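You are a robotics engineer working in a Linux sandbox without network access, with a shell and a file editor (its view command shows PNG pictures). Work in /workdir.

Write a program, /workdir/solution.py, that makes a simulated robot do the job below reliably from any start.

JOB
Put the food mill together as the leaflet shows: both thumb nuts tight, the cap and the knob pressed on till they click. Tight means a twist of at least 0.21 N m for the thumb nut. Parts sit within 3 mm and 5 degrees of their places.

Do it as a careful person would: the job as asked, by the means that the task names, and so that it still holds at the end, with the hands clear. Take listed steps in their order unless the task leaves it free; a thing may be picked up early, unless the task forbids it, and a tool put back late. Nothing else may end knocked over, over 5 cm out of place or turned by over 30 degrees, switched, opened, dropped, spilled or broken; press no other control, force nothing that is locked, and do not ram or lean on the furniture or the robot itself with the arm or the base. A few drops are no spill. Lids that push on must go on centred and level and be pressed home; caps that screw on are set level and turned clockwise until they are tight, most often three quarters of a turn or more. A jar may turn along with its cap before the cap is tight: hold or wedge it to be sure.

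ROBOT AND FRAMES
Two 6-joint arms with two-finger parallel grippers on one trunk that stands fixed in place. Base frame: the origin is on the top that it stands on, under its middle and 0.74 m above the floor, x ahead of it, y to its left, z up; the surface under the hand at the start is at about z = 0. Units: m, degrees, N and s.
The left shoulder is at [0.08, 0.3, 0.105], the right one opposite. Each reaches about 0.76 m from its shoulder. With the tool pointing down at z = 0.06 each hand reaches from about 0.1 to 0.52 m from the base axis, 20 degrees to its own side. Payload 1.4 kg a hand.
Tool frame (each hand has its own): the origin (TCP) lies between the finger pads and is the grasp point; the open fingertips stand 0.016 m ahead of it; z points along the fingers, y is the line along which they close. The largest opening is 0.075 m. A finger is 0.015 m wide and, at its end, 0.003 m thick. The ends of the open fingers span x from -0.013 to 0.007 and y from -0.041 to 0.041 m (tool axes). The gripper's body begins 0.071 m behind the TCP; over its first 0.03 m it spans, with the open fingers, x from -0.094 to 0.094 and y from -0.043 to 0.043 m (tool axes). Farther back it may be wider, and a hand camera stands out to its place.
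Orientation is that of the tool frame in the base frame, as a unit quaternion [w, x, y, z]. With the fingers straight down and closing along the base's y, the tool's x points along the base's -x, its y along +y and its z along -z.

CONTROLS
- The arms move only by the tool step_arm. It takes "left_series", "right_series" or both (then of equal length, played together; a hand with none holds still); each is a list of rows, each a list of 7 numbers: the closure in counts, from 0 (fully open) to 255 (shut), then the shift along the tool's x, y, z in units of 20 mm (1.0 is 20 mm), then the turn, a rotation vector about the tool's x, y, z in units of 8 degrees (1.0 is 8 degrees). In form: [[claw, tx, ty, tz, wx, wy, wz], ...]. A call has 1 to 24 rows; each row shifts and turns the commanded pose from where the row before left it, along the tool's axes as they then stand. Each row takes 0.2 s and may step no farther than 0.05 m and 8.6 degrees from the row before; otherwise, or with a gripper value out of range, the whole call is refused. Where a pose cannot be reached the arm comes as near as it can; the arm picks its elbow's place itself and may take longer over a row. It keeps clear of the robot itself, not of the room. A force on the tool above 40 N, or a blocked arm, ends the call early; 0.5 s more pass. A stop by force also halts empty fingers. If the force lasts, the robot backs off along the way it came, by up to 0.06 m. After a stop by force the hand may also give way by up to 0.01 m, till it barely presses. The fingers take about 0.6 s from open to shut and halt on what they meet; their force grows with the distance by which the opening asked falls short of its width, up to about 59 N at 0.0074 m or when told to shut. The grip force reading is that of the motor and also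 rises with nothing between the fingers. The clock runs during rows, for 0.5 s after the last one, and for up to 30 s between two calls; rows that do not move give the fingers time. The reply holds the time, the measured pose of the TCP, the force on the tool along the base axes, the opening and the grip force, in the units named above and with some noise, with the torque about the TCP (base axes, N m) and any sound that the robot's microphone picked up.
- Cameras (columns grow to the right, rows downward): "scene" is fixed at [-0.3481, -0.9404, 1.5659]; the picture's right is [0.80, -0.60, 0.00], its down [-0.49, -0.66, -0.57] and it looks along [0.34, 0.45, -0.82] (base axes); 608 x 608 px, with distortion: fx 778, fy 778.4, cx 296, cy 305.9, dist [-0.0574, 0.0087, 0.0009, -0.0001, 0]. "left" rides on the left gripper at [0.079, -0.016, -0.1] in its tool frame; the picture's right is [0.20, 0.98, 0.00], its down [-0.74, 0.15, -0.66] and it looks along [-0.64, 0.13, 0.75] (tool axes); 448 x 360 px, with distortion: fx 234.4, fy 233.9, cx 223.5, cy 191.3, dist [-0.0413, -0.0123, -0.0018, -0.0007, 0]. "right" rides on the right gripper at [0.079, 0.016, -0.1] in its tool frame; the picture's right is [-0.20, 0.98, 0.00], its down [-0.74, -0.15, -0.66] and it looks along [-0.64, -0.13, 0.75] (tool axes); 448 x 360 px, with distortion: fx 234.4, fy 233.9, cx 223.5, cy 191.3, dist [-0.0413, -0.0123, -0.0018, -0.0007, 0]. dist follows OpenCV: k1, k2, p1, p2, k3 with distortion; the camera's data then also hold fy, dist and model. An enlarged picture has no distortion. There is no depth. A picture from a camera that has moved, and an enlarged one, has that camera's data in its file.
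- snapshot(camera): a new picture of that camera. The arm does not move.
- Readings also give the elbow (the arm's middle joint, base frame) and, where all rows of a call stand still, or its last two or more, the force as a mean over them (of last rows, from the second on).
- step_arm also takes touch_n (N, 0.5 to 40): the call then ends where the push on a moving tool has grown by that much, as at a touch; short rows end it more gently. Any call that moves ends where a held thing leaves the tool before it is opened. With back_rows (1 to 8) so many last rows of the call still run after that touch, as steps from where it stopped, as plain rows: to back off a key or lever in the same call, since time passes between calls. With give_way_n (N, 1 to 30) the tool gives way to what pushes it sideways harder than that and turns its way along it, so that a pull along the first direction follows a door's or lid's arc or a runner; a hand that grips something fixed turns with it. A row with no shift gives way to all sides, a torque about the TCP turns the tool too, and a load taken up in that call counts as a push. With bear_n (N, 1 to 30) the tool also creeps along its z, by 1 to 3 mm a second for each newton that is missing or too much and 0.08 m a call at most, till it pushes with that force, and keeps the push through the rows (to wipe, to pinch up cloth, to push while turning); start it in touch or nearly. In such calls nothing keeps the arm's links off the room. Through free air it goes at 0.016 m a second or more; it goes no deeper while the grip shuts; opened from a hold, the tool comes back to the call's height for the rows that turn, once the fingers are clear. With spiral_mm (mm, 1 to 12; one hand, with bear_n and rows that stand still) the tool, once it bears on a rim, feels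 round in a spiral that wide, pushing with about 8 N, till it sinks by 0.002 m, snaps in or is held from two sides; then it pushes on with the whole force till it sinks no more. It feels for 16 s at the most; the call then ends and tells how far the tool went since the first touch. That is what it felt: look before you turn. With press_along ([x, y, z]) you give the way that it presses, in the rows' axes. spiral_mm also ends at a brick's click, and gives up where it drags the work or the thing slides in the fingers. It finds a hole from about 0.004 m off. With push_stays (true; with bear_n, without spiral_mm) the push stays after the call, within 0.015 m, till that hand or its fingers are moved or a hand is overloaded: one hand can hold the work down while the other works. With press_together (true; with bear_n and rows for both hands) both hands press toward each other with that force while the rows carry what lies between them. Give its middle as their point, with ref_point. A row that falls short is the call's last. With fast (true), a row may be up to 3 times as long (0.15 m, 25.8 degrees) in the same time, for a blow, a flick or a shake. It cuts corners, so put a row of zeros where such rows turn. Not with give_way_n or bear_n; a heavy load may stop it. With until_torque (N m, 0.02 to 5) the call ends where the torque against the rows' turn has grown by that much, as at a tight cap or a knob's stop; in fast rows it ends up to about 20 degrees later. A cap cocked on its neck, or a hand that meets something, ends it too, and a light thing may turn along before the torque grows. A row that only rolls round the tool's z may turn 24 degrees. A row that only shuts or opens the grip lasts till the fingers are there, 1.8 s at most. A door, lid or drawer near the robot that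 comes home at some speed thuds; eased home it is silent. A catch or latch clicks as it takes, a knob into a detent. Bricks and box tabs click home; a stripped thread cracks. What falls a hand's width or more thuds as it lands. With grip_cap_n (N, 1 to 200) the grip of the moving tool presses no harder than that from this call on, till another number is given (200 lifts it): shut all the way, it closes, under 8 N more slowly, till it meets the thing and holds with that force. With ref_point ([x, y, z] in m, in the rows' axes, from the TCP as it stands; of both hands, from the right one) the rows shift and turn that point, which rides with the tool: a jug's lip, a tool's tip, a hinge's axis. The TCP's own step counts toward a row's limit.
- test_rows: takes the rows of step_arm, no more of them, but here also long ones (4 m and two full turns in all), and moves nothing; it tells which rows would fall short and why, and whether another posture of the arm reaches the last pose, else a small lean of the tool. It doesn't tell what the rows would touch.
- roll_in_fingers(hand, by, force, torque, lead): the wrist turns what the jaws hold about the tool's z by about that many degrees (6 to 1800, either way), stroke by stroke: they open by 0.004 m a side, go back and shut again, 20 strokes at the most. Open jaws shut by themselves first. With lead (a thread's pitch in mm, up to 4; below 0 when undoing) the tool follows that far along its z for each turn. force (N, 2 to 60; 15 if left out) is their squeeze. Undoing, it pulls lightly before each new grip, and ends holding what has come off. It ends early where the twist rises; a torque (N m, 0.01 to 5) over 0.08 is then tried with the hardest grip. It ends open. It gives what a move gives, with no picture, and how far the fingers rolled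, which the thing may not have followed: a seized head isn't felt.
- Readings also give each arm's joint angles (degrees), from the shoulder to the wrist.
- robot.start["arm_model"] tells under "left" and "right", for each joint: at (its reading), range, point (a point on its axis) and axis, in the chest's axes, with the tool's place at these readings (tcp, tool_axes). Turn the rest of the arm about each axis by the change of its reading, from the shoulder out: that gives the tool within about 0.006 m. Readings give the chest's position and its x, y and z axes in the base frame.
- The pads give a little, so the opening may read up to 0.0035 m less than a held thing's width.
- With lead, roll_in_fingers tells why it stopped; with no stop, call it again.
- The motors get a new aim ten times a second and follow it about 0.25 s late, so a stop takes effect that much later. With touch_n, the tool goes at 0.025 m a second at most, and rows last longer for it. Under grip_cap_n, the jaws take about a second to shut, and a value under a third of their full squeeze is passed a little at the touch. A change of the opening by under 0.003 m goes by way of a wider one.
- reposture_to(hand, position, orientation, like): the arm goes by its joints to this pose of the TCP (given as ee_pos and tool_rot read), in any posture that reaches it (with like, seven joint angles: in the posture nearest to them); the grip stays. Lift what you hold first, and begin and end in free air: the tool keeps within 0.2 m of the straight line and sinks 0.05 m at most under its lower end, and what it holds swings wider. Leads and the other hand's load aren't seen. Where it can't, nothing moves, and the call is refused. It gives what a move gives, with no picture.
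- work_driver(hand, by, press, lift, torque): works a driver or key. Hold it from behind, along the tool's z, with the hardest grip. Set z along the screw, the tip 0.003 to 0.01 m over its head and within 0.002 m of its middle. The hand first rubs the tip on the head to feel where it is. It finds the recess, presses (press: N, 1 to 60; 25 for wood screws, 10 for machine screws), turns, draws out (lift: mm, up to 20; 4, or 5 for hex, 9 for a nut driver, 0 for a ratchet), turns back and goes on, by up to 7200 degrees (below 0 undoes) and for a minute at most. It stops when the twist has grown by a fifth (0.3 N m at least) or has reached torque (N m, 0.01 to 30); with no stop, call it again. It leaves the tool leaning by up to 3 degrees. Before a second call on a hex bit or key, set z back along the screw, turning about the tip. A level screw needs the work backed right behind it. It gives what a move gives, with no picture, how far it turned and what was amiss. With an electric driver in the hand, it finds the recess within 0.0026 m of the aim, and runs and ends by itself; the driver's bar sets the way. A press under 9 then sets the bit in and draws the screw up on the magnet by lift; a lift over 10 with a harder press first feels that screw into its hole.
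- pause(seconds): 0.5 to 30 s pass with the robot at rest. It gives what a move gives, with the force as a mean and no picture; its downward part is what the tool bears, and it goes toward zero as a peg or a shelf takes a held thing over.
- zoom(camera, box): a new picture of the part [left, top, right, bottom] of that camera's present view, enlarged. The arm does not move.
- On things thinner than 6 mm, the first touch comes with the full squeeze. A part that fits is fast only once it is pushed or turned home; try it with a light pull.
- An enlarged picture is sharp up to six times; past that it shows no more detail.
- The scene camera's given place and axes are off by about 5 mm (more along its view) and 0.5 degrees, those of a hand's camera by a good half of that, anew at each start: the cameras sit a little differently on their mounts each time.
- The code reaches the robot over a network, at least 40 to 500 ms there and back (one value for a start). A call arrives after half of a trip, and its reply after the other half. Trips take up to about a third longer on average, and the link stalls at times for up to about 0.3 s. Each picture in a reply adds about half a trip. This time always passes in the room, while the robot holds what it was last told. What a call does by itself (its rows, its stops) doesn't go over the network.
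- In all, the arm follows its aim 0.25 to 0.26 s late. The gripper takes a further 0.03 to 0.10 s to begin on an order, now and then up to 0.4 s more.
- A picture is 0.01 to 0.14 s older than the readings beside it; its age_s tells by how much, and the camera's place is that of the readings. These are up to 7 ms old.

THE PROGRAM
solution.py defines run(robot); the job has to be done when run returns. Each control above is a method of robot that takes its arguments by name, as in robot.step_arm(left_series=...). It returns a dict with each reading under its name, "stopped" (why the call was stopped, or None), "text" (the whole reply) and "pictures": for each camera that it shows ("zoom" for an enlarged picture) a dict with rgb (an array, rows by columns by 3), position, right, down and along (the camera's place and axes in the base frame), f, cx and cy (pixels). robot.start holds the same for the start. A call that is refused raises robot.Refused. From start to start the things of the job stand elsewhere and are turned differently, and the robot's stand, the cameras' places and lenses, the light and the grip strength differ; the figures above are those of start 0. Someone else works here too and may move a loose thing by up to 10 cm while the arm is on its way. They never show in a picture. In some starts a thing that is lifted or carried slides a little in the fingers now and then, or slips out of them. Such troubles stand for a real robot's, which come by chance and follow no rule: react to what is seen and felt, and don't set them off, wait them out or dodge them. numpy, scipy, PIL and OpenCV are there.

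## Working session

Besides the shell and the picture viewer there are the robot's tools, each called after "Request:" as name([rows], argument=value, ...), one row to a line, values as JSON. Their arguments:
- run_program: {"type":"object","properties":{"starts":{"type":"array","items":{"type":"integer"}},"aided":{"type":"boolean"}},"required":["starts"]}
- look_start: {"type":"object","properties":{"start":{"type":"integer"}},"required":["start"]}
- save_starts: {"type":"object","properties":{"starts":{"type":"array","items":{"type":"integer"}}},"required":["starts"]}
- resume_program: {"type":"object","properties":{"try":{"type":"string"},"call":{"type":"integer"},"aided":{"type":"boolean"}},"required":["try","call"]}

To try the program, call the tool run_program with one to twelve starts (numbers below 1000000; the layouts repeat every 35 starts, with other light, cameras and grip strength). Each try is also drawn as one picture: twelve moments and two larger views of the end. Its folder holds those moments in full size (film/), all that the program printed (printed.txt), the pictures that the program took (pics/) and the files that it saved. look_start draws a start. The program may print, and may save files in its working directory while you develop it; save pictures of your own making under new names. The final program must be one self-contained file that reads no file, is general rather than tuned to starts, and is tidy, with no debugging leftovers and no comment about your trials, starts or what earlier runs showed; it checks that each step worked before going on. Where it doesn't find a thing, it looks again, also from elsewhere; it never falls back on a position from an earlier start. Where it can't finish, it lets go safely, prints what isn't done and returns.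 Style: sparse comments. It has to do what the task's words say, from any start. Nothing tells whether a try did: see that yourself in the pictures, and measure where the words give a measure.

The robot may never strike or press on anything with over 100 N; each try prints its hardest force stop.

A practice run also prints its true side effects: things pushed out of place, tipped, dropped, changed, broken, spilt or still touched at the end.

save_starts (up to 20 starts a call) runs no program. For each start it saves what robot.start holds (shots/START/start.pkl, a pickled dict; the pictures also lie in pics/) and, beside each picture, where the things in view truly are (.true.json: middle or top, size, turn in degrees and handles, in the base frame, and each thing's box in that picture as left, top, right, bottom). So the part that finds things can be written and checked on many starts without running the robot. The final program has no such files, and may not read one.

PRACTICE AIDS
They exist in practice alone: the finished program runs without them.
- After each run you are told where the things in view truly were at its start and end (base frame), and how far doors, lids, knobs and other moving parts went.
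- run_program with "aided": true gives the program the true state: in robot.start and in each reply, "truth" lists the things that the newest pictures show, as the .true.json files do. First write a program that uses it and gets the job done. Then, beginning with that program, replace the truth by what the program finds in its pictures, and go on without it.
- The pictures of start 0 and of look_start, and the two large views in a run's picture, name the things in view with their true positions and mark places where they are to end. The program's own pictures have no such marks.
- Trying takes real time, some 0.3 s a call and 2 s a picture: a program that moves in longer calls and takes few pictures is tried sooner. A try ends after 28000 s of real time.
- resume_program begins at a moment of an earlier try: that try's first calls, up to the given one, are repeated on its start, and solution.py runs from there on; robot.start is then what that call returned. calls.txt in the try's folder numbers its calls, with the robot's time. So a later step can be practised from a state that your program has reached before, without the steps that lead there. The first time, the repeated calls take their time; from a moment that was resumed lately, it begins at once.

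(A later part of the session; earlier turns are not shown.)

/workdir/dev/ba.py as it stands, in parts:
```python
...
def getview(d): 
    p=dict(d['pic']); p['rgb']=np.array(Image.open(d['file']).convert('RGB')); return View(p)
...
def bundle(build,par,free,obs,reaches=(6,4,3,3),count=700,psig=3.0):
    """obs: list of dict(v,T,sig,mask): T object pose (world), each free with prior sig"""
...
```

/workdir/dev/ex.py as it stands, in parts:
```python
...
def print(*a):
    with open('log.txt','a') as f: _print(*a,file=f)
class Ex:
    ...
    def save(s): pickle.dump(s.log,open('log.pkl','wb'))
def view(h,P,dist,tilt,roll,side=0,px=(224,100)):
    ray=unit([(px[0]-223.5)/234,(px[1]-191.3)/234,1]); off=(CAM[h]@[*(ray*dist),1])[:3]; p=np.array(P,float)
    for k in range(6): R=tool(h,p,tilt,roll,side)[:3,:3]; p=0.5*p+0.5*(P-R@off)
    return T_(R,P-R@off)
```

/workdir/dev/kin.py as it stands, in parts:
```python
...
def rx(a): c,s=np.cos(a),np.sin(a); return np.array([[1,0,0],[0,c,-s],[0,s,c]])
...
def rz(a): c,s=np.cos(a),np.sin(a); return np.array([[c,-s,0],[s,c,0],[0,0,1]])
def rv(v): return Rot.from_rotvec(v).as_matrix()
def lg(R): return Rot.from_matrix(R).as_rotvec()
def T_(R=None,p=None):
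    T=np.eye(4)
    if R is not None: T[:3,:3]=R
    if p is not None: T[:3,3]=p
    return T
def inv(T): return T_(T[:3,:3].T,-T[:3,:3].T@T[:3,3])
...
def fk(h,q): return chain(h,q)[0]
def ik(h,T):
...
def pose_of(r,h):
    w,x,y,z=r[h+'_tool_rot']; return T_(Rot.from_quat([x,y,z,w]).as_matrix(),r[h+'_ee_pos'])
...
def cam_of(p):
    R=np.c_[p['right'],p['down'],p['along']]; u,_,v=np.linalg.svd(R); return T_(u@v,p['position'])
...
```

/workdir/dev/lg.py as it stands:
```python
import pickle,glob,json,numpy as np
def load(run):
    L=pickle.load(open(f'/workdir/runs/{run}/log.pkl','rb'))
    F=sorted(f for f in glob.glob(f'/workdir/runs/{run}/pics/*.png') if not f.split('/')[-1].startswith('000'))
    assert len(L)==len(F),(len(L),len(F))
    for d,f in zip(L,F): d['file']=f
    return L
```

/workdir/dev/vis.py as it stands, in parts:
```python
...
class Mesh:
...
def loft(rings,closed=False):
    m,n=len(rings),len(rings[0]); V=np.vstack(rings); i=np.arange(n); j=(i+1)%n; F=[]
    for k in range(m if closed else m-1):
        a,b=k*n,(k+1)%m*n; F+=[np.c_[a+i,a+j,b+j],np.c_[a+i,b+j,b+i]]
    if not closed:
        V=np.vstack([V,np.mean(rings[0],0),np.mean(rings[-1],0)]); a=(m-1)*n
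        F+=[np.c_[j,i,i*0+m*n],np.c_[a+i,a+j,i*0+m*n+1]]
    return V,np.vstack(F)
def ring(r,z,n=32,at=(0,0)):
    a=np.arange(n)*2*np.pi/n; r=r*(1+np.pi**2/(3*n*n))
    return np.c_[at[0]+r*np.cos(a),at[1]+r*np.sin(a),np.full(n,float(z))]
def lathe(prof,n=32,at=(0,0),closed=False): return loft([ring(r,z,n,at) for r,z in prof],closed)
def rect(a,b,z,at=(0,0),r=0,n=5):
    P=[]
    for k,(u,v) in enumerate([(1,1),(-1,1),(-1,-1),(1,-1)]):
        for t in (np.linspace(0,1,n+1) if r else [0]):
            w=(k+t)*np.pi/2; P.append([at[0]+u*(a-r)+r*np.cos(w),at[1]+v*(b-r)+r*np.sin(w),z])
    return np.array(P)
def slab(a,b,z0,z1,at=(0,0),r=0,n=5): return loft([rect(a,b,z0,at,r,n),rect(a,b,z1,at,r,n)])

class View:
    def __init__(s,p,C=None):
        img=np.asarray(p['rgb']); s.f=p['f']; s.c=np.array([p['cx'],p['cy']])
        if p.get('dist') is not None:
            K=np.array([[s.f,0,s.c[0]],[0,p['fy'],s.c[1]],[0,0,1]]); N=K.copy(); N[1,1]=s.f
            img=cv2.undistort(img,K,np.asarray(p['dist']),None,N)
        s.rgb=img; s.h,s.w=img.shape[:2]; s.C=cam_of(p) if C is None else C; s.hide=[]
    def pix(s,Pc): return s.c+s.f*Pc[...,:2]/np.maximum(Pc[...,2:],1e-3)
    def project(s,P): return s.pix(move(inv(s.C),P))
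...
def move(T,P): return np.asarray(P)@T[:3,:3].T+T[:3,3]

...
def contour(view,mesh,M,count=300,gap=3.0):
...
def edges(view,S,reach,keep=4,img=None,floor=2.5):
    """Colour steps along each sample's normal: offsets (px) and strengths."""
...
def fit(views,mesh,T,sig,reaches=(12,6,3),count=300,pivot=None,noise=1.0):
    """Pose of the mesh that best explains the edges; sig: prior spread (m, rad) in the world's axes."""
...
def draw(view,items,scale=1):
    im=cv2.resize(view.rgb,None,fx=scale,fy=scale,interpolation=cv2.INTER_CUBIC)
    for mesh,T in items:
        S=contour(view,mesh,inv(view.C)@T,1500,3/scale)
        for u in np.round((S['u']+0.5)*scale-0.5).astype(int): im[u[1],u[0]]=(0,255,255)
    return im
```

View /tmp/a.png

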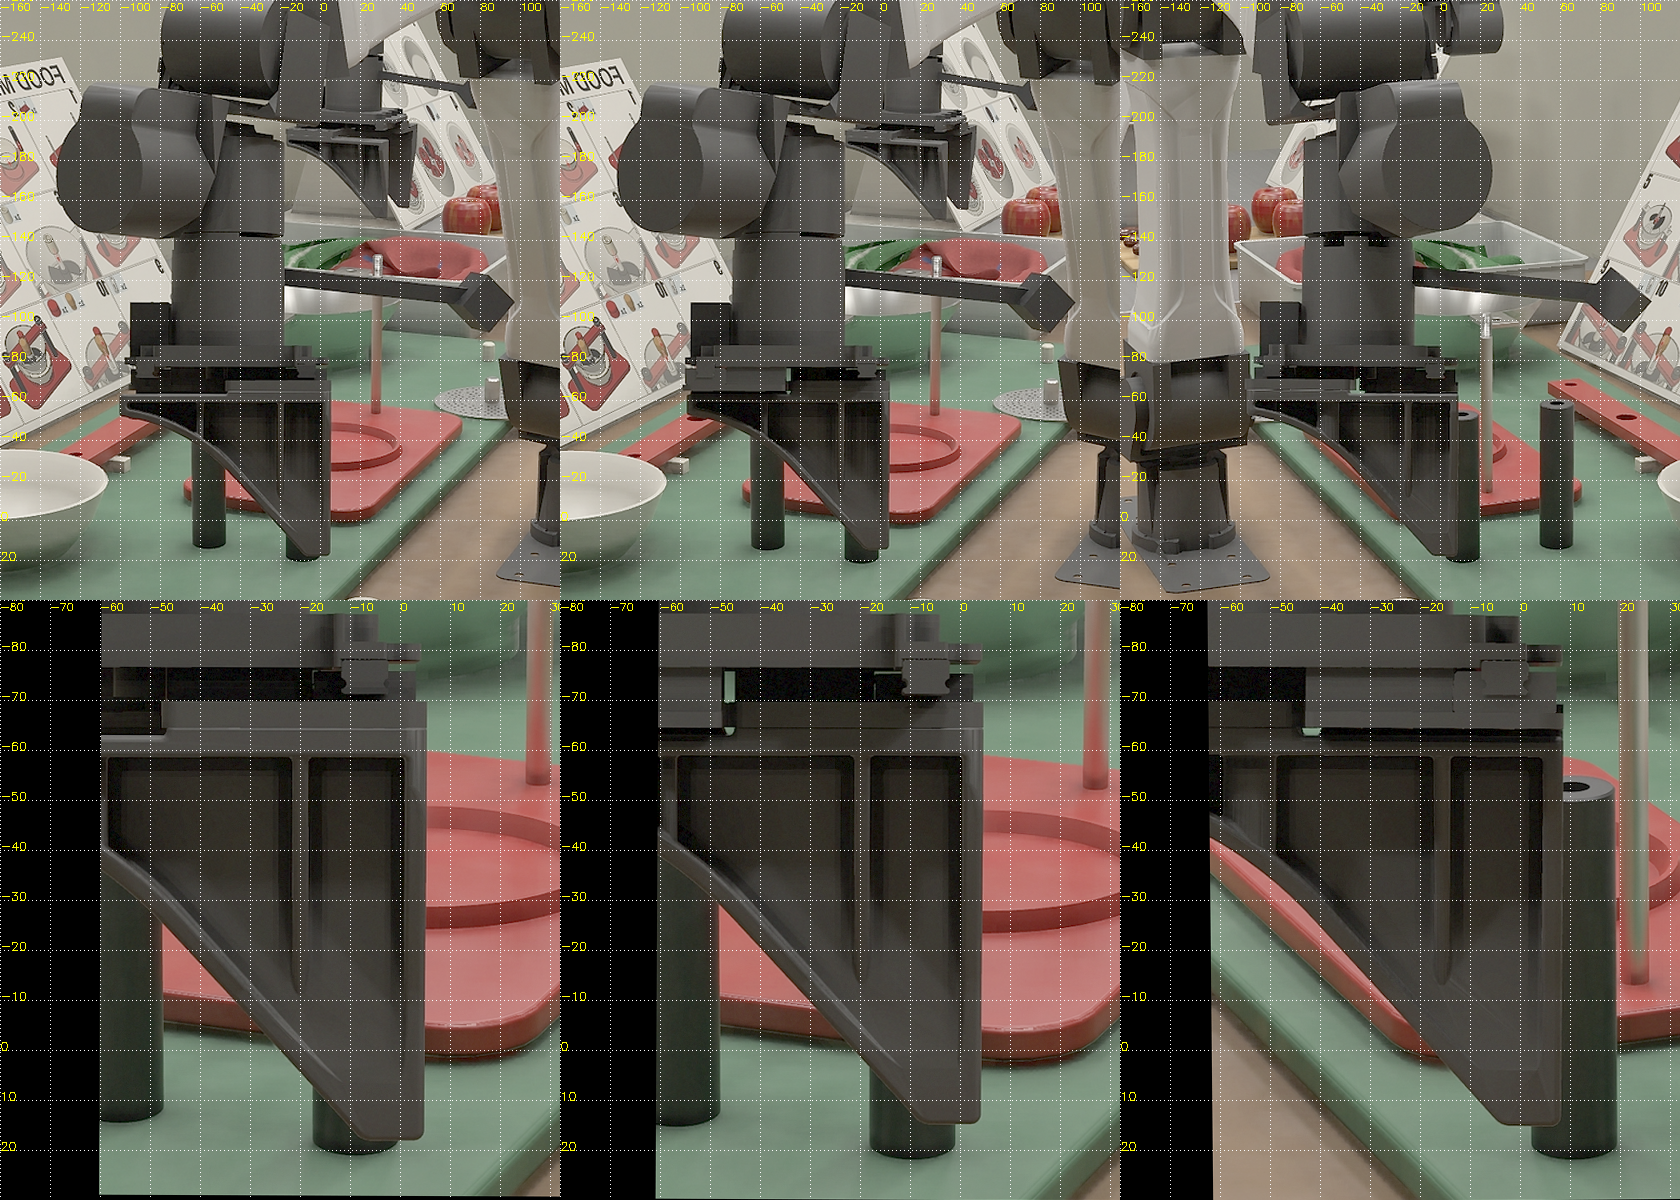

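```bash
cd /workdir
cat > dev/shapes.py <<'E'
from vis import *
def rig(p):
    f=lambda d,z: rect(p['fa']-d,p['fb']-d,z,r=p['fr']-d)
    return Mesh(slab(p['ma'],p['mb'],0,p['mz'],(p['mx'],0)),loft([f(0,16),f(0,p['fz'])]),
      lathe([(p['ro'],p['fz']),(p['ro2'],p['rz']),(p['ri2'],p['rz']),(p['ri'],p['fz']),(p['ri']+1,p['fz']-5)],48,closed=True),
      *[lathe([(p['rr'],p['fz']),(p['rr'],p['ch']),(p['rt'],p['top'])],16,(0,s*p['sp'])) for s in (-1,1)],
      slab(p['ba'],p['bb'],26,36,(p['bx'],0)))
RIG=dict(mz=15.5,ma=153,mb=408,mx=65,fa=69.5,fb=124.5,fz=28,fr=24,ro=52.5,ro2=50.5,ri2=48.5,ri=46.5,rz=33,rr=3.9,ch=152,rt=2.9,top=154,sp=102,ba=14,bb=117,bx=155)
def tube(p): return Mesh(lathe([(p['ri'],0),(p['ro'],0),(p['ro'],p['h']-p['c']),(p['rc'],p['h']),(p['ri'],p['h'])],closed=True))
def bush(p): return tube(p)
def cap(p): return Mesh(lathe([(p['ri'],9),(p['ri'],0),(p['ro'],0),(p['ro'],p['z1']),(p['r2'],p['z2']),(p['r3'],p['z3']),(p['r4'],p['h'])]))
def knob(p): return Mesh(lathe([(4.3,15),(4.3,0),(p['r0'],0),(p['r0'],p['z0']),(p['r1'],p['z1']),(p['r2'],p['z2']),(p['r2'],p['z3']),(p['r4'],p['z4']),(p['r5'],p['z5']),(p['r6'],p['h'])]))
def lobes(r,a,z):
    t=np.arange(48)*np.pi/24; return np.c_[(r+a*np.cos(12*t))*np.cos(t),(r+a*np.cos(12*t))*np.sin(t),np.full(48,float(z))]
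def nut(p): return Mesh(loft([lobes(p['ri'],0,0),lobes(p['rc'],0,0),lobes(p['rc'],0,p['zc']),lobes(p['ro'],p['a'],p['zc']),lobes(p['ro'],p['a'],p['zt']),lobes(p['ri'],0,p['h'])],True))
def bowl(p): return Mesh(lathe([(p['r0'],0),(p['r1'],p['z1']),(p['r2'],p['z2']),(p['ro'],p['zo']),(p['ri'],p['h']),(p['r2']-3,p['z2']),(p['r1']-3,p['z1']+1),(p['rb'],4)],48))
def sieve(p): return Mesh(lathe([(p['r'],0),(p['r'],p['t'])],48),lathe([(p['rp'],p['t']),(p['rp'],p['zc']),(p['rt'],p['h'])],16))
def plate(a,b,r,z0,z1,at,rad=0):
    t=np.arange(32)*np.pi/16; c,s=np.cos(t),np.sin(t)
    sq=np.c_[c,s]/np.maximum(abs(c),abs(s))[:,None]; out=np.c_[np.where(sq[:,0]>0,a[1],-a[0])*sq[:,0]+at,b*sq[:,1]]
    Z=lambda P,z: np.c_[P[:,:2],np.full(32,float(z))]
    return loft([ring(r,z0,32,(at,0)),Z(out,z0),Z(out,z1),ring(r,z1,32,(at,0))],True)
def hopper(p):
    return Mesh(lathe([(p['ri'],0),(p['r0'],0),(p['r0'],p['z0']),(p['ro'],p['zo']),(p['rr'],p['h']),(p['r0']-p['w'],p['z0']),(p['r0']-p['w'],p['zl']),(p['ri'],p['zl'])],48,closed=True),
      plate((-21,p['e']-p['sp']),p['b'],p['rh'],p['e0'],p['e1'],p['sp']),plate((p['sp']-p['e'],21),p['b'],p['rh'],p['e0'],p['e1'],-p['sp']))
def bridge(p):
    return Mesh(slab(p['a'],p['b'],0,p['h']),*[lathe([(r,0),(r+.3,p['h']/2),(r,p['h']+0.01),(r-0.01,p['h']/2)],16,(x,0),True) for x,r in ((-p['sp'],p['r']),(0,p['rc']),(p['sp'],p['r']))])
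def crank(p):
    o=lambda z: rect((p['x1']+p['x0'])/2,p['b'],z,((p['x1']-p['x0'])/2,0),p['r'],3)
    q=lambda z,a: rect(a,a,z,(0,0),0.05,3)
    return Mesh(loft([q(0,p['s']),o(0),o(p['t']),q(p['t'],p['s'])],True),lathe([(p['rp'],p['t']),(p['rp'],p['zc']),(p['rt'],p['h'])],16,(p['L'],0)))
def blade(p,a0):
    S=[]
    for t in np.linspace(0,1,13):
        a=(a0+p['a0']+t*(p['a1']-p['a0']))*D; z=p['b0']+t*(p['b1']-p['b0']); c,s=np.cos(a),np.sin(a)
        S.append(np.array([[r*c,r*s,z+k] for r,k in ((9,0),(9,p['bt']),(p['R'],p['bt']),(p['R'],0))]))
    return loft(S)
def paddle(p):
    return Mesh(lathe([(p['rh'],0),(p['rh'],p['zh']-1),(p['rh']-1,p['zh'])],24),lathe([(p['rs'],p['zh']),(p['rs'],p['zs']-0.8),(p['rs']-0.8,p['zs'])],20),
        slab(p['s'],p['s'],p['zs'],p['zq']),lathe([(p['rp'],p['zq']),(p['rp'],p['h']-1),(p['rt'],p['h'])],16),blade(p,0),blade(p,180))
P0=dict(tube=dict(ri=4.7,ro=10.8,h=95,c=0.5,rc=10.3),bush=dict(ri=7,ro=11.8,h=27,c=0.5,rc=11.3),
 cap=dict(ri=3.3,ro=11,z1=13,r2=10.6,z2=15,r3=9.4,z3=16.4,r4=7,h=17),
 knob=dict(r0=11,z0=7,r1=14,z1=16,r2=15,z2=22,z3=34,r4=13.8,z4=38.5,r5=11,z5=41,r6=6,h=42),
 nut=dict(ri=4.3,rc=10,zc=5,ro=14.4,a=0.6,zt=17.5,h=18),
 bowl=dict(r0=44,r1=56,z1=12,r2=62,z2=26,ro=70,zo=45,ri=67.5,h=46,rb=42),
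 sieve=dict(r=47,t=2,rp=5,zc=21.5,rt=3.8,h=23),
 hopper=dict(ri=42,r0=50,z0=14,ro=82,zo=58,rr=80,h=59,w=2,zl=2,e=117,sp=102,b=15,rh=5,e0=56,e1=59),
 bridge=dict(a=117,b=14,h=10,sp=102,r=4.7,rc=7),
 crank=dict(x0=12,x1=73,b=12,r=8,s=5,t=11,rp=4,zc=30,rt=3,h=31,L=62),
 paddle=dict(rh=11,zh=26,rs=6,zs=64,s=4.3,zq=76,rp=3,rt=2.2,h=87,R=43,a0=0,a1=120,b0=2,b1=16,bt=2))
BUILD=dict(tube=tube,bush=bush,cap=cap,knob=knob,nut=nut,bowl=bowl,sieve=sieve,hopper=hopper,bridge=bridge,crank=crank,paddle=paddle)
NAME={'spacer tube':'tube','thrust bush':'bush','spindle cap':'cap','crank knob':'knob','thumb nut':'nut','catch bowl':'bowl','sieve disc':'sieve','mill hopper':'hopper','mill bridge':'bridge','mill crank':'crank','mill paddle':'paddle'}
E
cat > t1.py <<'E'
import os; os.environ['OPENBLAS_NUM_THREADS']='1'
import sys; sys.path.insert(0,'dev')
from ba import *
from shapes import *
from scipy.optimize import least_squares
h='right'; y0=-0.262
out={}
allobs=[]
for run in ('005_start4','005_start3'):
    L=load(run); C=[d for d in L if d['tag']=='cal']; V=[getview(d) for d in C]
    mx=np.percentile([v.rgb.max(2) for v in V],70,axis=0); m=(mx<75); m[:135]=0
    m=cv2.dilate(cv2.morphologyEx(m.astype(np.uint8),cv2.MORPH_CLOSE,np.ones((15,15))),np.ones((9,9)))>0
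    O=[dict(v=v,T=T_(p=[0.257,y0,0]),sig=[.006]*3+[.04]*3,c=pose_of(d['read'],'right')[:3,3],mask=m,d=d) for v,d in zip(V,C)]
    bundle(rig,RIG,[],O,(24,16,10,6,4,3))
    Cs=[inv(pose_of(o['d']['read'],h))@o['v'].C for o in O]; cam=T_(Rot.from_matrix([c[:3,:3] for c in Cs]).mean().as_matrix(),np.mean([c[:3,3] for c in Cs],0))
    model=lambda x,Cr: fk(h,ik(h,Cr@inv(cam))+x[:6]*D)@cam@T_(rv(x[9:12]*D),x[6:9]/1000)
    def res(x):
        R=[]
        for o in O:
            if o.get('good',0)<0.6: continue
            Tm=o['v'].C@inv(model(x,o['v'].C))@T_(p=[0.257,y0,0]); E=Tm@inv(o['T']); c=o['c']; e=np.r_[move(E,c)-c,lg(E[:3,:3])]
            Sg=np.linalg.inv(o['H'])*4+np.diag([.0005**2]*3+[.002**2]*3); R.append(np.linalg.solve(np.linalg.cholesky(Sg),e))
        return np.r_[np.concatenate(R),x/([2]*6+[3]*3+[.3]*3)]
    r=least_squares(res,np.zeros(12),loss='cauchy'); print(r.x, np.median(abs(r.fun)))
    for d in L:
        if d['tag'] not in('hand',): d['C']=model(r.x,cam_of(d['pic']))
    out[run]=L
pickle.dump(out,open('dev/close.pkl','wb'))
E
python3 t1.py | cut -c1-250
cat > dev/fitshape.py <<'E'
import os; os.environ['OPENBLAS_NUM_THREADS']='1'
import sys; sys.path.insert(0,'/workdir/dev')
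from ba import *
from shapes import *
R=pickle.load(open('/workdir/dev/close.pkl','rb')); R['006_start3']=load('006_start3')
def gather(kind):
    O=[]
    for run,L in R.items():
        st=pickle.load(open(f'/workdir/shots/{run[-1]}/start.pkl','rb'))
        tr=[t for t in json.load(open(f'/workdir/shots/{run[-1]}/pics/000_scene.true.json'))['things'] if NAME.get(t['name'])==kind]
        for d in L:
            if NAME.get(d['tag'])!=kind or (run[2]=='6' and kind in('sieve','paddle')): continue
            v=getview(d); v.C=d.get('C',v.C)
            if run[2]=='6': v.C=v.C.copy()
            t=min(tr,key=lambda t:np.linalg.norm(v.project(np.array(t['centre']))-[v.w/2,v.h/2]))
            if t['tilt'] not in(0,180): continue
            T=T_(rz(t['yaw']*D),[*t['centre'][:2],t['foot_top_z'][0]])
            if t['tilt']==180: T=T@T_(rx(np.pi),[0,0,t['size'][2]])
            if kind=='crank': T=T@T_(p=[-0.0305,0,0])
            sg=[.001]*3+[.004]*3
            if run[2]=='6':
                sg=[.008]*3+[.008]*3
                T[:3,3]+=SH
            O.append(dict(v=v,T=T,sig=sg,c=T[:3,3].copy(),run=run))
    return O
def show(O,m,rad=1):
    ims=[cv2.resize(draw(o['v'],[(m,o['T'])]),(448,358) if o['v'].w==448 else (358,358),interpolation=cv2.INTER_AREA) for o in O]
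    return ims
SH=np.zeros(3)
d=R['006_start3'][10]; v=getview(d); T0=T_(p=[0.257,-0.262,0]); T=fit([v,getview(R['006_start3'][11])],rig(RIG),T0,[.005]*3+[.005]*3,(30,16,8,4))[0]; SH=T[:3,3]-T0[:3,3]
E
cat > t2.py <<'E'
import sys; sys.path.insert(0,'dev')
from fitshape import *
print(SH)
rows=[]
for kind in P0:
    O=gather(kind); m=BUILD[kind](P0[kind])
    for o in O:
        best=max((fit([o['v']],m,o['T']@T_(rz(a*D)),[.002]*3+[.004,.004,.1],(20,10,5,3)) for a in ({'nut':(0,10,20),'paddle':(0,30,60,90,120,150)}.get(kind,(0,)))),key=lambda r:r[1])
        o['T']=best[0]
    ims=show(O,m); rows+=ims[:1]+ims[-1:]
W=4; rows=[np.pad(i,((0,0),(0,448-i.shape[1]),(0,0))) for i in rows]; rows+=[rows[0]*0]*(-len(rows)%W)
Image.fromarray(np.vstack([np.hstack(rows[k:k+W]) for k in range(0,len(rows),W)])).save('/tmp/a.png')
E
python3 t2.py
```

```text
mad 0.22483281607643513 good [0.84 0.94 0.96 0.92 1.   0.44 0.67 0.93 0.75 0.81 0.89 0.84 0.92 0.54 0.86 0.73 1.   0.88 0.75 0.82 0.76 0.85 0.82 0.96 0.74 0.83 0.78 0.83 0.8  0.79 0.73 0.67 0.53
 0.73 0.69]
[ 0.046  0.515  0.139  0.469 -0.286 -0.867  1.609  0.266  2.205 -0.415  0.533  0.059] 0.7957286379108401
mad 0.20300500537592037 good [0.8  0.98 0.98 0.76 0.82 0.71 0.89 0.75 0.85 0.88 0.89 0.86 0.78 0.8  0.8  0.85 0.72 0.85 0.6  0.75 0.76 0.86 0.79 0.95 0.71 0.82 0.78 0.85 0.81 0.58 0.63 0.58 0.75]
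[  0.225  -0.344   1.173  -1.747   1.277   0.821   1.536   4.891 -11.881  -0.38    0.267   0.143] 0.6106048341612993
[0.001 0.003 0.003]
```

View /tmp/a.png

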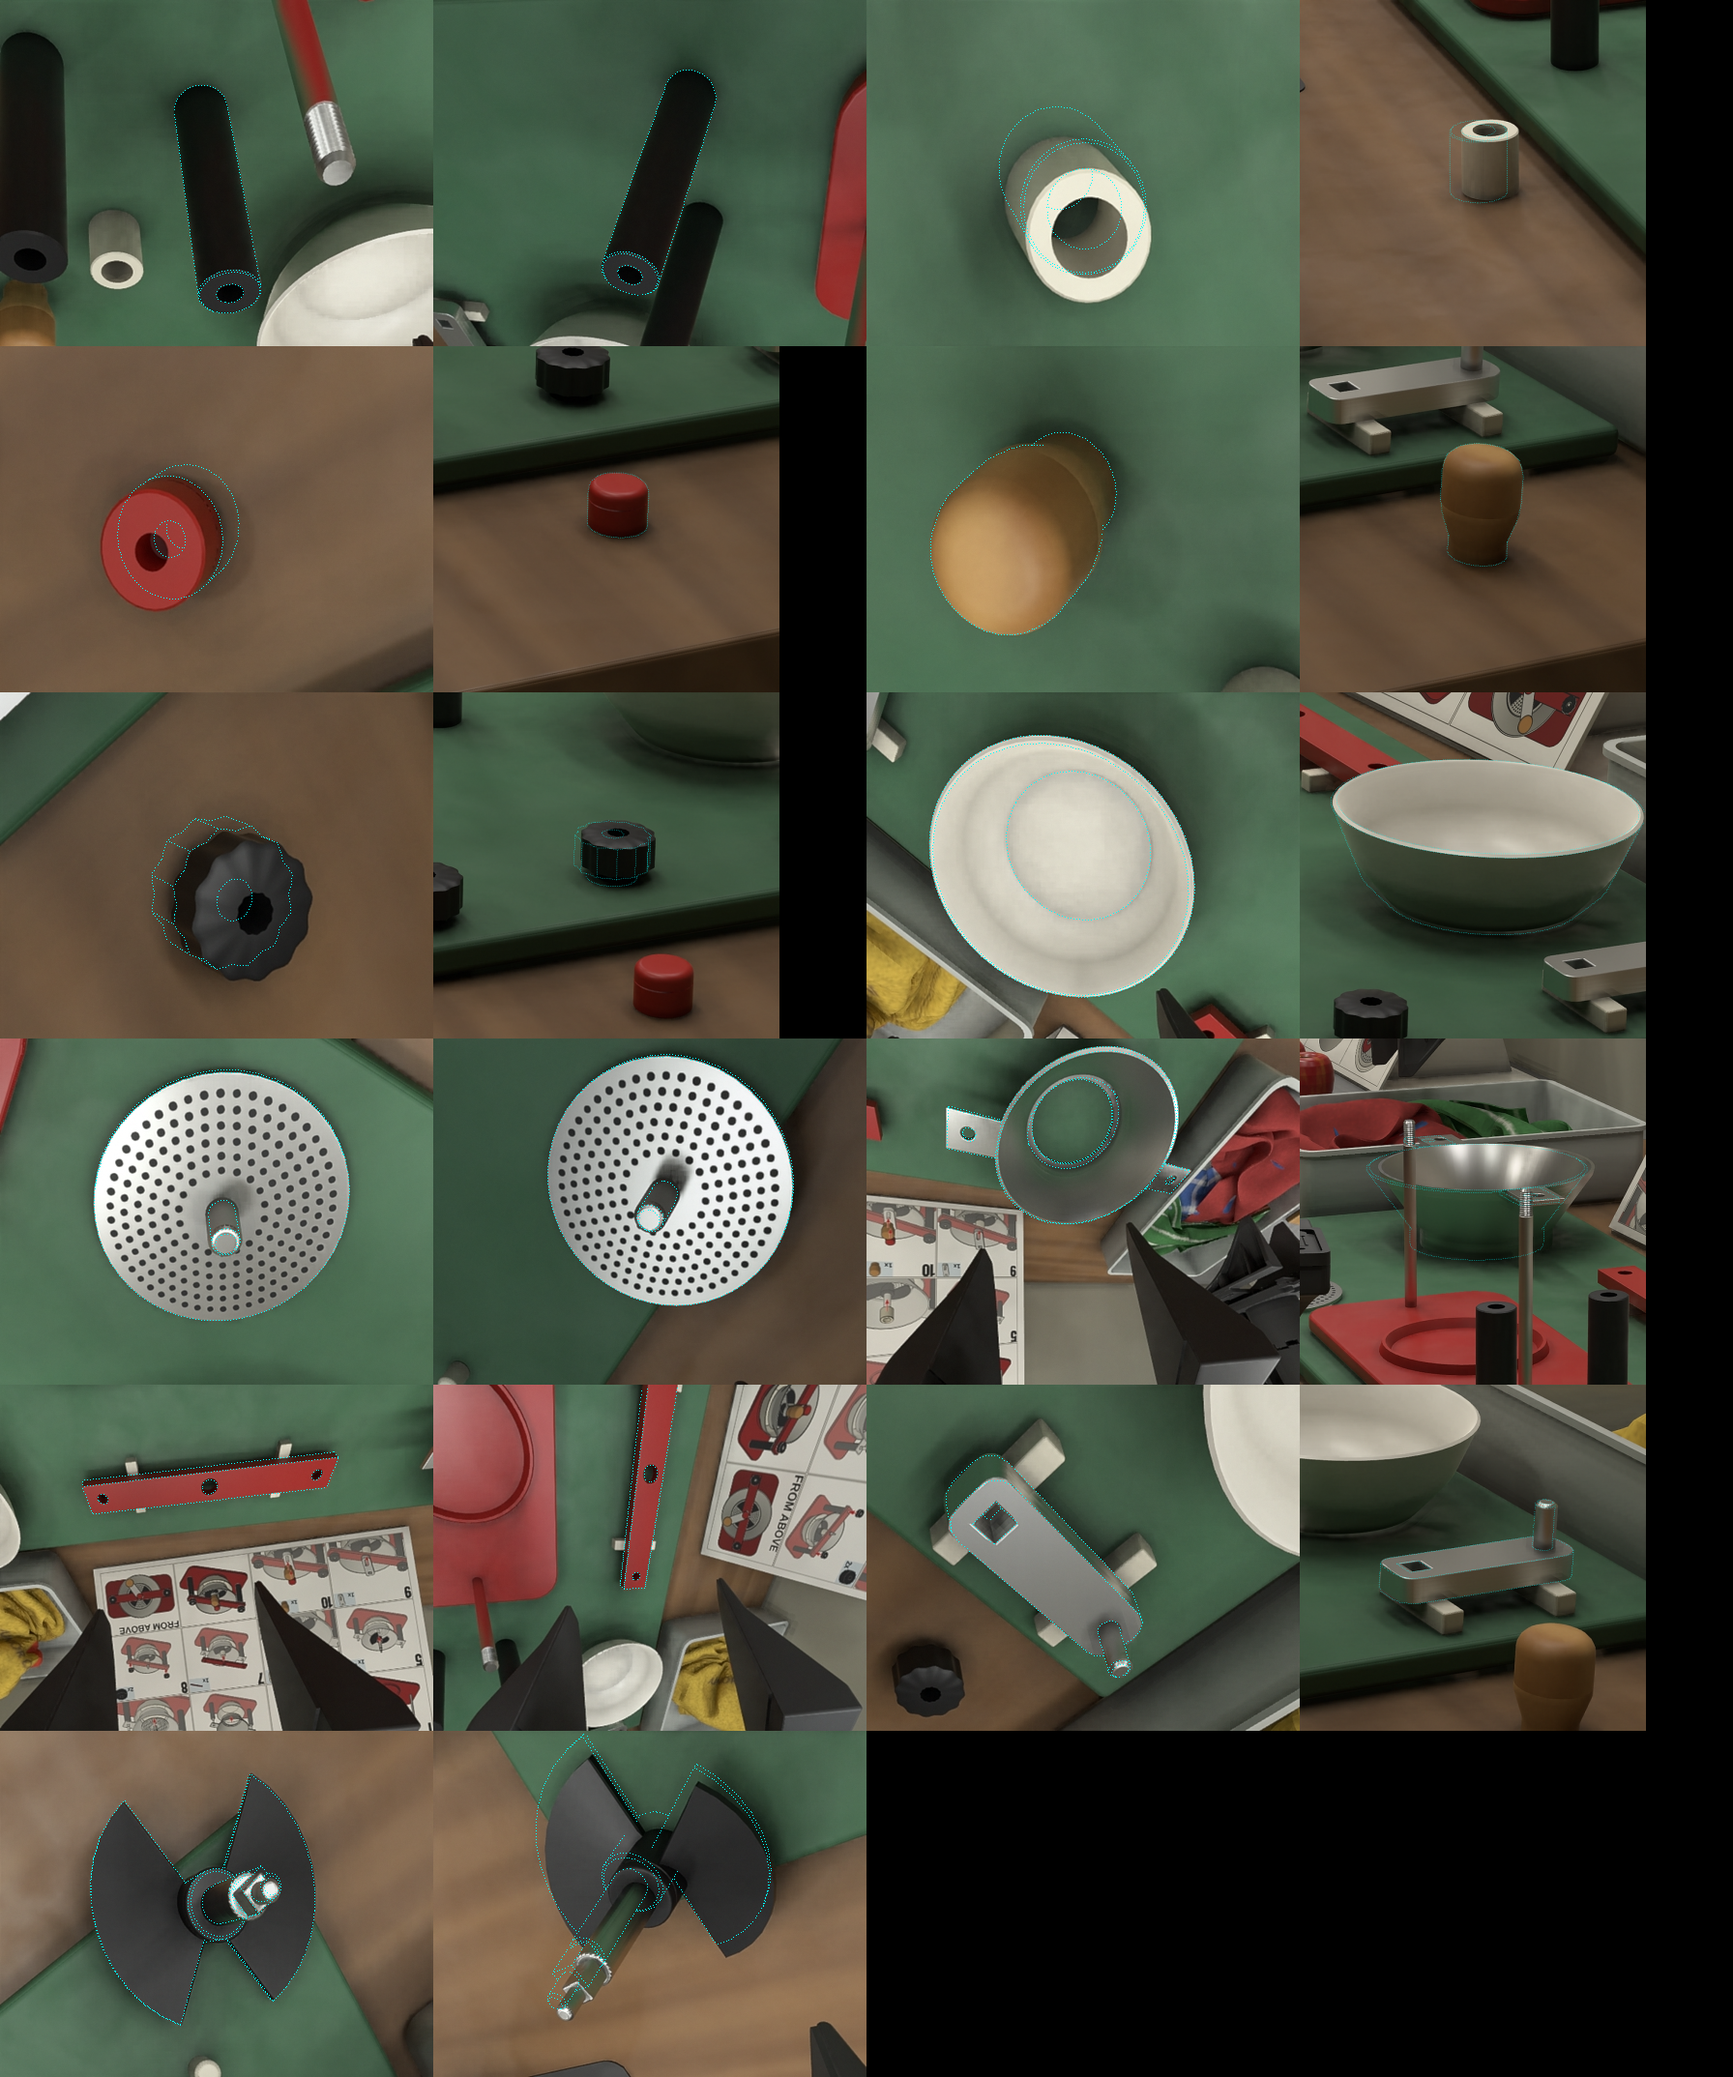

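```bash
cd /workdir; cat >> dev/vis.py <<'E'

def responses(view,k):
    """Edge strength for eight directions, on the picture shrunk k times."""
    if k not in view.maps:
        im=cv2.resize(cv2.GaussianBlur(view.rgb.astype(np.float32),(0,0),0.5*k+0.3),None,fx=1/k,fy=1/k,interpolation=cv2.INTER_LINEAR)
        gx,gy=cv2.Sobel(im,-1,1,0,scale=1/8),cv2.Sobel(im,-1,0,1,scale=1/8)
        xx,xy,yy=(gx*gx).sum(2),(gx*gy).sum(2),(gy*gy).sum(2); g=np.sqrt(xx+yy); a=0.5*np.arctan2(2*xy,xx-yy)
        m=g/(g+3)*(g/(cv2.dilate(g,np.ones((3,3)))+1e-3))
        view.maps[k]=np.array([cv2.dilate((m*np.cos(a-b*np.pi/8)**6).astype(np.float32),cv2.getStructuringElement(cv2.MORPH_CROSS,(3,3))) for b in range(8)])
    return view.maps[k]
def slide(view,mesh,T,reach,k=2,count=160):
    """Shift the mesh across the view to where its outline meets most edges."""
    M=inv(view.C)@T; S=contour(view,mesh,M,count); R=responses(view,k); r=int(reach/k)+1
    if len(S['u'])<8: return T,0.0
    b=np.round(np.arctan2(S['n'][:,1],S['n'][:,0])/(np.pi/8)).astype(int)%8; u=np.round((S['u']+0.5)/k-0.5).astype(int)
    R=np.pad(R,((0,0),(r,r+1),(r,r+1))); acc=np.zeros((2*r+1,2*r+1),np.float32)
    for (x,y),i in zip(u,b): acc+=R[i,y:y+2*r+1,x:x+2*r+1]
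    o=np.arange(-r,r+1)/r; acc=cv2.GaussianBlur(acc,(0,0),0.8)/len(u)*(1-0.08*(o[:,None]**2+o**2))
    y,x=np.unravel_index(acc.argmax(),acc.shape); c=move(M,mesh.mid); d=np.array([x-r,y-r,0])*k*c[2]/view.f
    return T_(p=view.C[:3,:3]@d)@T,float(acc.max())
E
sed -i 's/s.hide=\[\]/s.hide=[]; s.maps={}/' dev/vis.py
cat > t2.py <<'E'
import sys; sys.path.insert(0,'dev')
from fitshape import *
FIX=dict(tube=['h','c'],bush=['h','c'],cap=['h','z1','z2','z3'],knob=['h','z0','z1','z2','z3','z4','z5'],nut=['h'],bowl=['h','z1','z2'],sieve=['h','r'],hopper=['h','e','sp','e1'],bridge=['a','h'],crank=['h','x0'],paddle=['h'])
rows=[];OUT={}
for kind in P0:
    O=gather(kind); m=BUILD[kind](P0[kind])
    for o in O:
        c=[]
        for a in {'nut':(0,10,20),'paddle':(0,30,60,90,120,150)}.get(kind,(0,)):
            T,s=slide(o['v'],m,o['T']@T_(rz(a*D)),45); c.append(fit([o['v']],m,T,[.003]*3+[.006,.006,.1],(8,5,3)))
        o['T']=max(c,key=lambda r:r[1])[0]; o['sig']=[.003]*3+[.006,.006,.05]
    print(kind); par=bundle(BUILD[kind],P0[kind],[k for k in P0[kind] if k not in FIX[kind]],O,(8,6,4,3,3),psig=1.0); OUT[kind]=par
    ims=show(O,BUILD[kind](par)); rows+=ims[1:2] if kind not in('paddle','nut','hopper') else ims[:2]+ims[-1:]
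pickle.dump(OUT,open('dev/par.pkl','wb'))
W=5; rows=[np.pad(i,((0,0),(0,448-i.shape[1]),(0,0)))[:,40:400] for i in rows]; rows+=[rows[0]*0]*(-len(rows)%W)
Image.fromarray(np.vstack([np.hstack(rows[k:k+W]) for k in range(0,len(rows),W)])).save('/tmp/a.png')
E
python3 t2.py | sed -E 's/, [0-9.]+\)//g; s/[(\x27]//g'
```

```text
tube
{ri: 4.55, ro: 10.86, rc: 10.52}
mad 0.10799052476145926 good [0.89 0.97 1.   0.94 0.96 0.9  0.88 0.91]
bush
{ri: 7.2, ro: 11.91, rc: 11.94}
mad 0.2213088269577629 good [0.99 0.82 0.88 0.8  0.84]
cap
{ri: 3.25, ro: 10.9, r2: 10.49, r3: 9.32, r4: 7.0}
mad 0.1316662043458634 good [0.85 0.84 1.   1.   0.99]
knob
{r0: 10.92, r1: 14.41, r2: 14.92, r4: 13.68, r5: 10.78, r6: 6.0}
mad 0.19112650419240435 good [0.89 0.88 0.84 0.85 0.83]
nut
{ri: 4.32, rc: 9.56, zc: 5.02, ro: 14.39, a: 0.52, zt: 17.03}
mad 0.17787091080891546 good [0.98 0.95 0.91 0.92 0.91 0.91 0.85 0.85]
bowl
{r0: 41.56, r1: 55.93, r2: 62.39, ro: 69.93, zo: 44.65, ri: 68.62, rb: 42.3}
mad 0.17058043354456098 good [0.86 0.87 0.81 0.84 0.89]
sieve
{t: 0.01, rp: 6.12, zc: 19.16, rt: 4.18}
mad 0.05093608620832294 good [0.94 0.95 0.96 0.95]
hopper
{ri: 41.94, r0: 49.76, z0: 10.64, ro: 81.24, zo: 58.94, rr: 78.49, w: 1.78, zl: 3.31, b: 14.91, rh: 5.02, e0: 58.41}
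mad 0.15413139785034147 good [0.88 0.91 0.81 0.9  0.69]
bridge
{b: 13.83, sp: 102.13, r: 4.7, rc: 7.75}
mad 0.1242196667351718 good [1.   0.99 1.   0.99]
crank
{x1: 72.33, b: 12.07, r: 5.95, s: 4.93, t: 10.85, rp: 4.46, zc: 29.75, rt: 3.22, L: 62.44}
mad 0.1424957268339331 good [0.84 0.9  0.83 0.84 0.85]
paddle
{rh: 11.9, zh: 25.53, rs: 6.41, zs: 65.02, s: 3.78, zq: 76.24, rp: 2.91, rt: 1.79, R: 43.04, a0: -0.11, a1: 119.67, b0: 0.27, b1: 15.97, bt: 3.18}
mad 0.2855140068320808 good [0.77 0.84]
```

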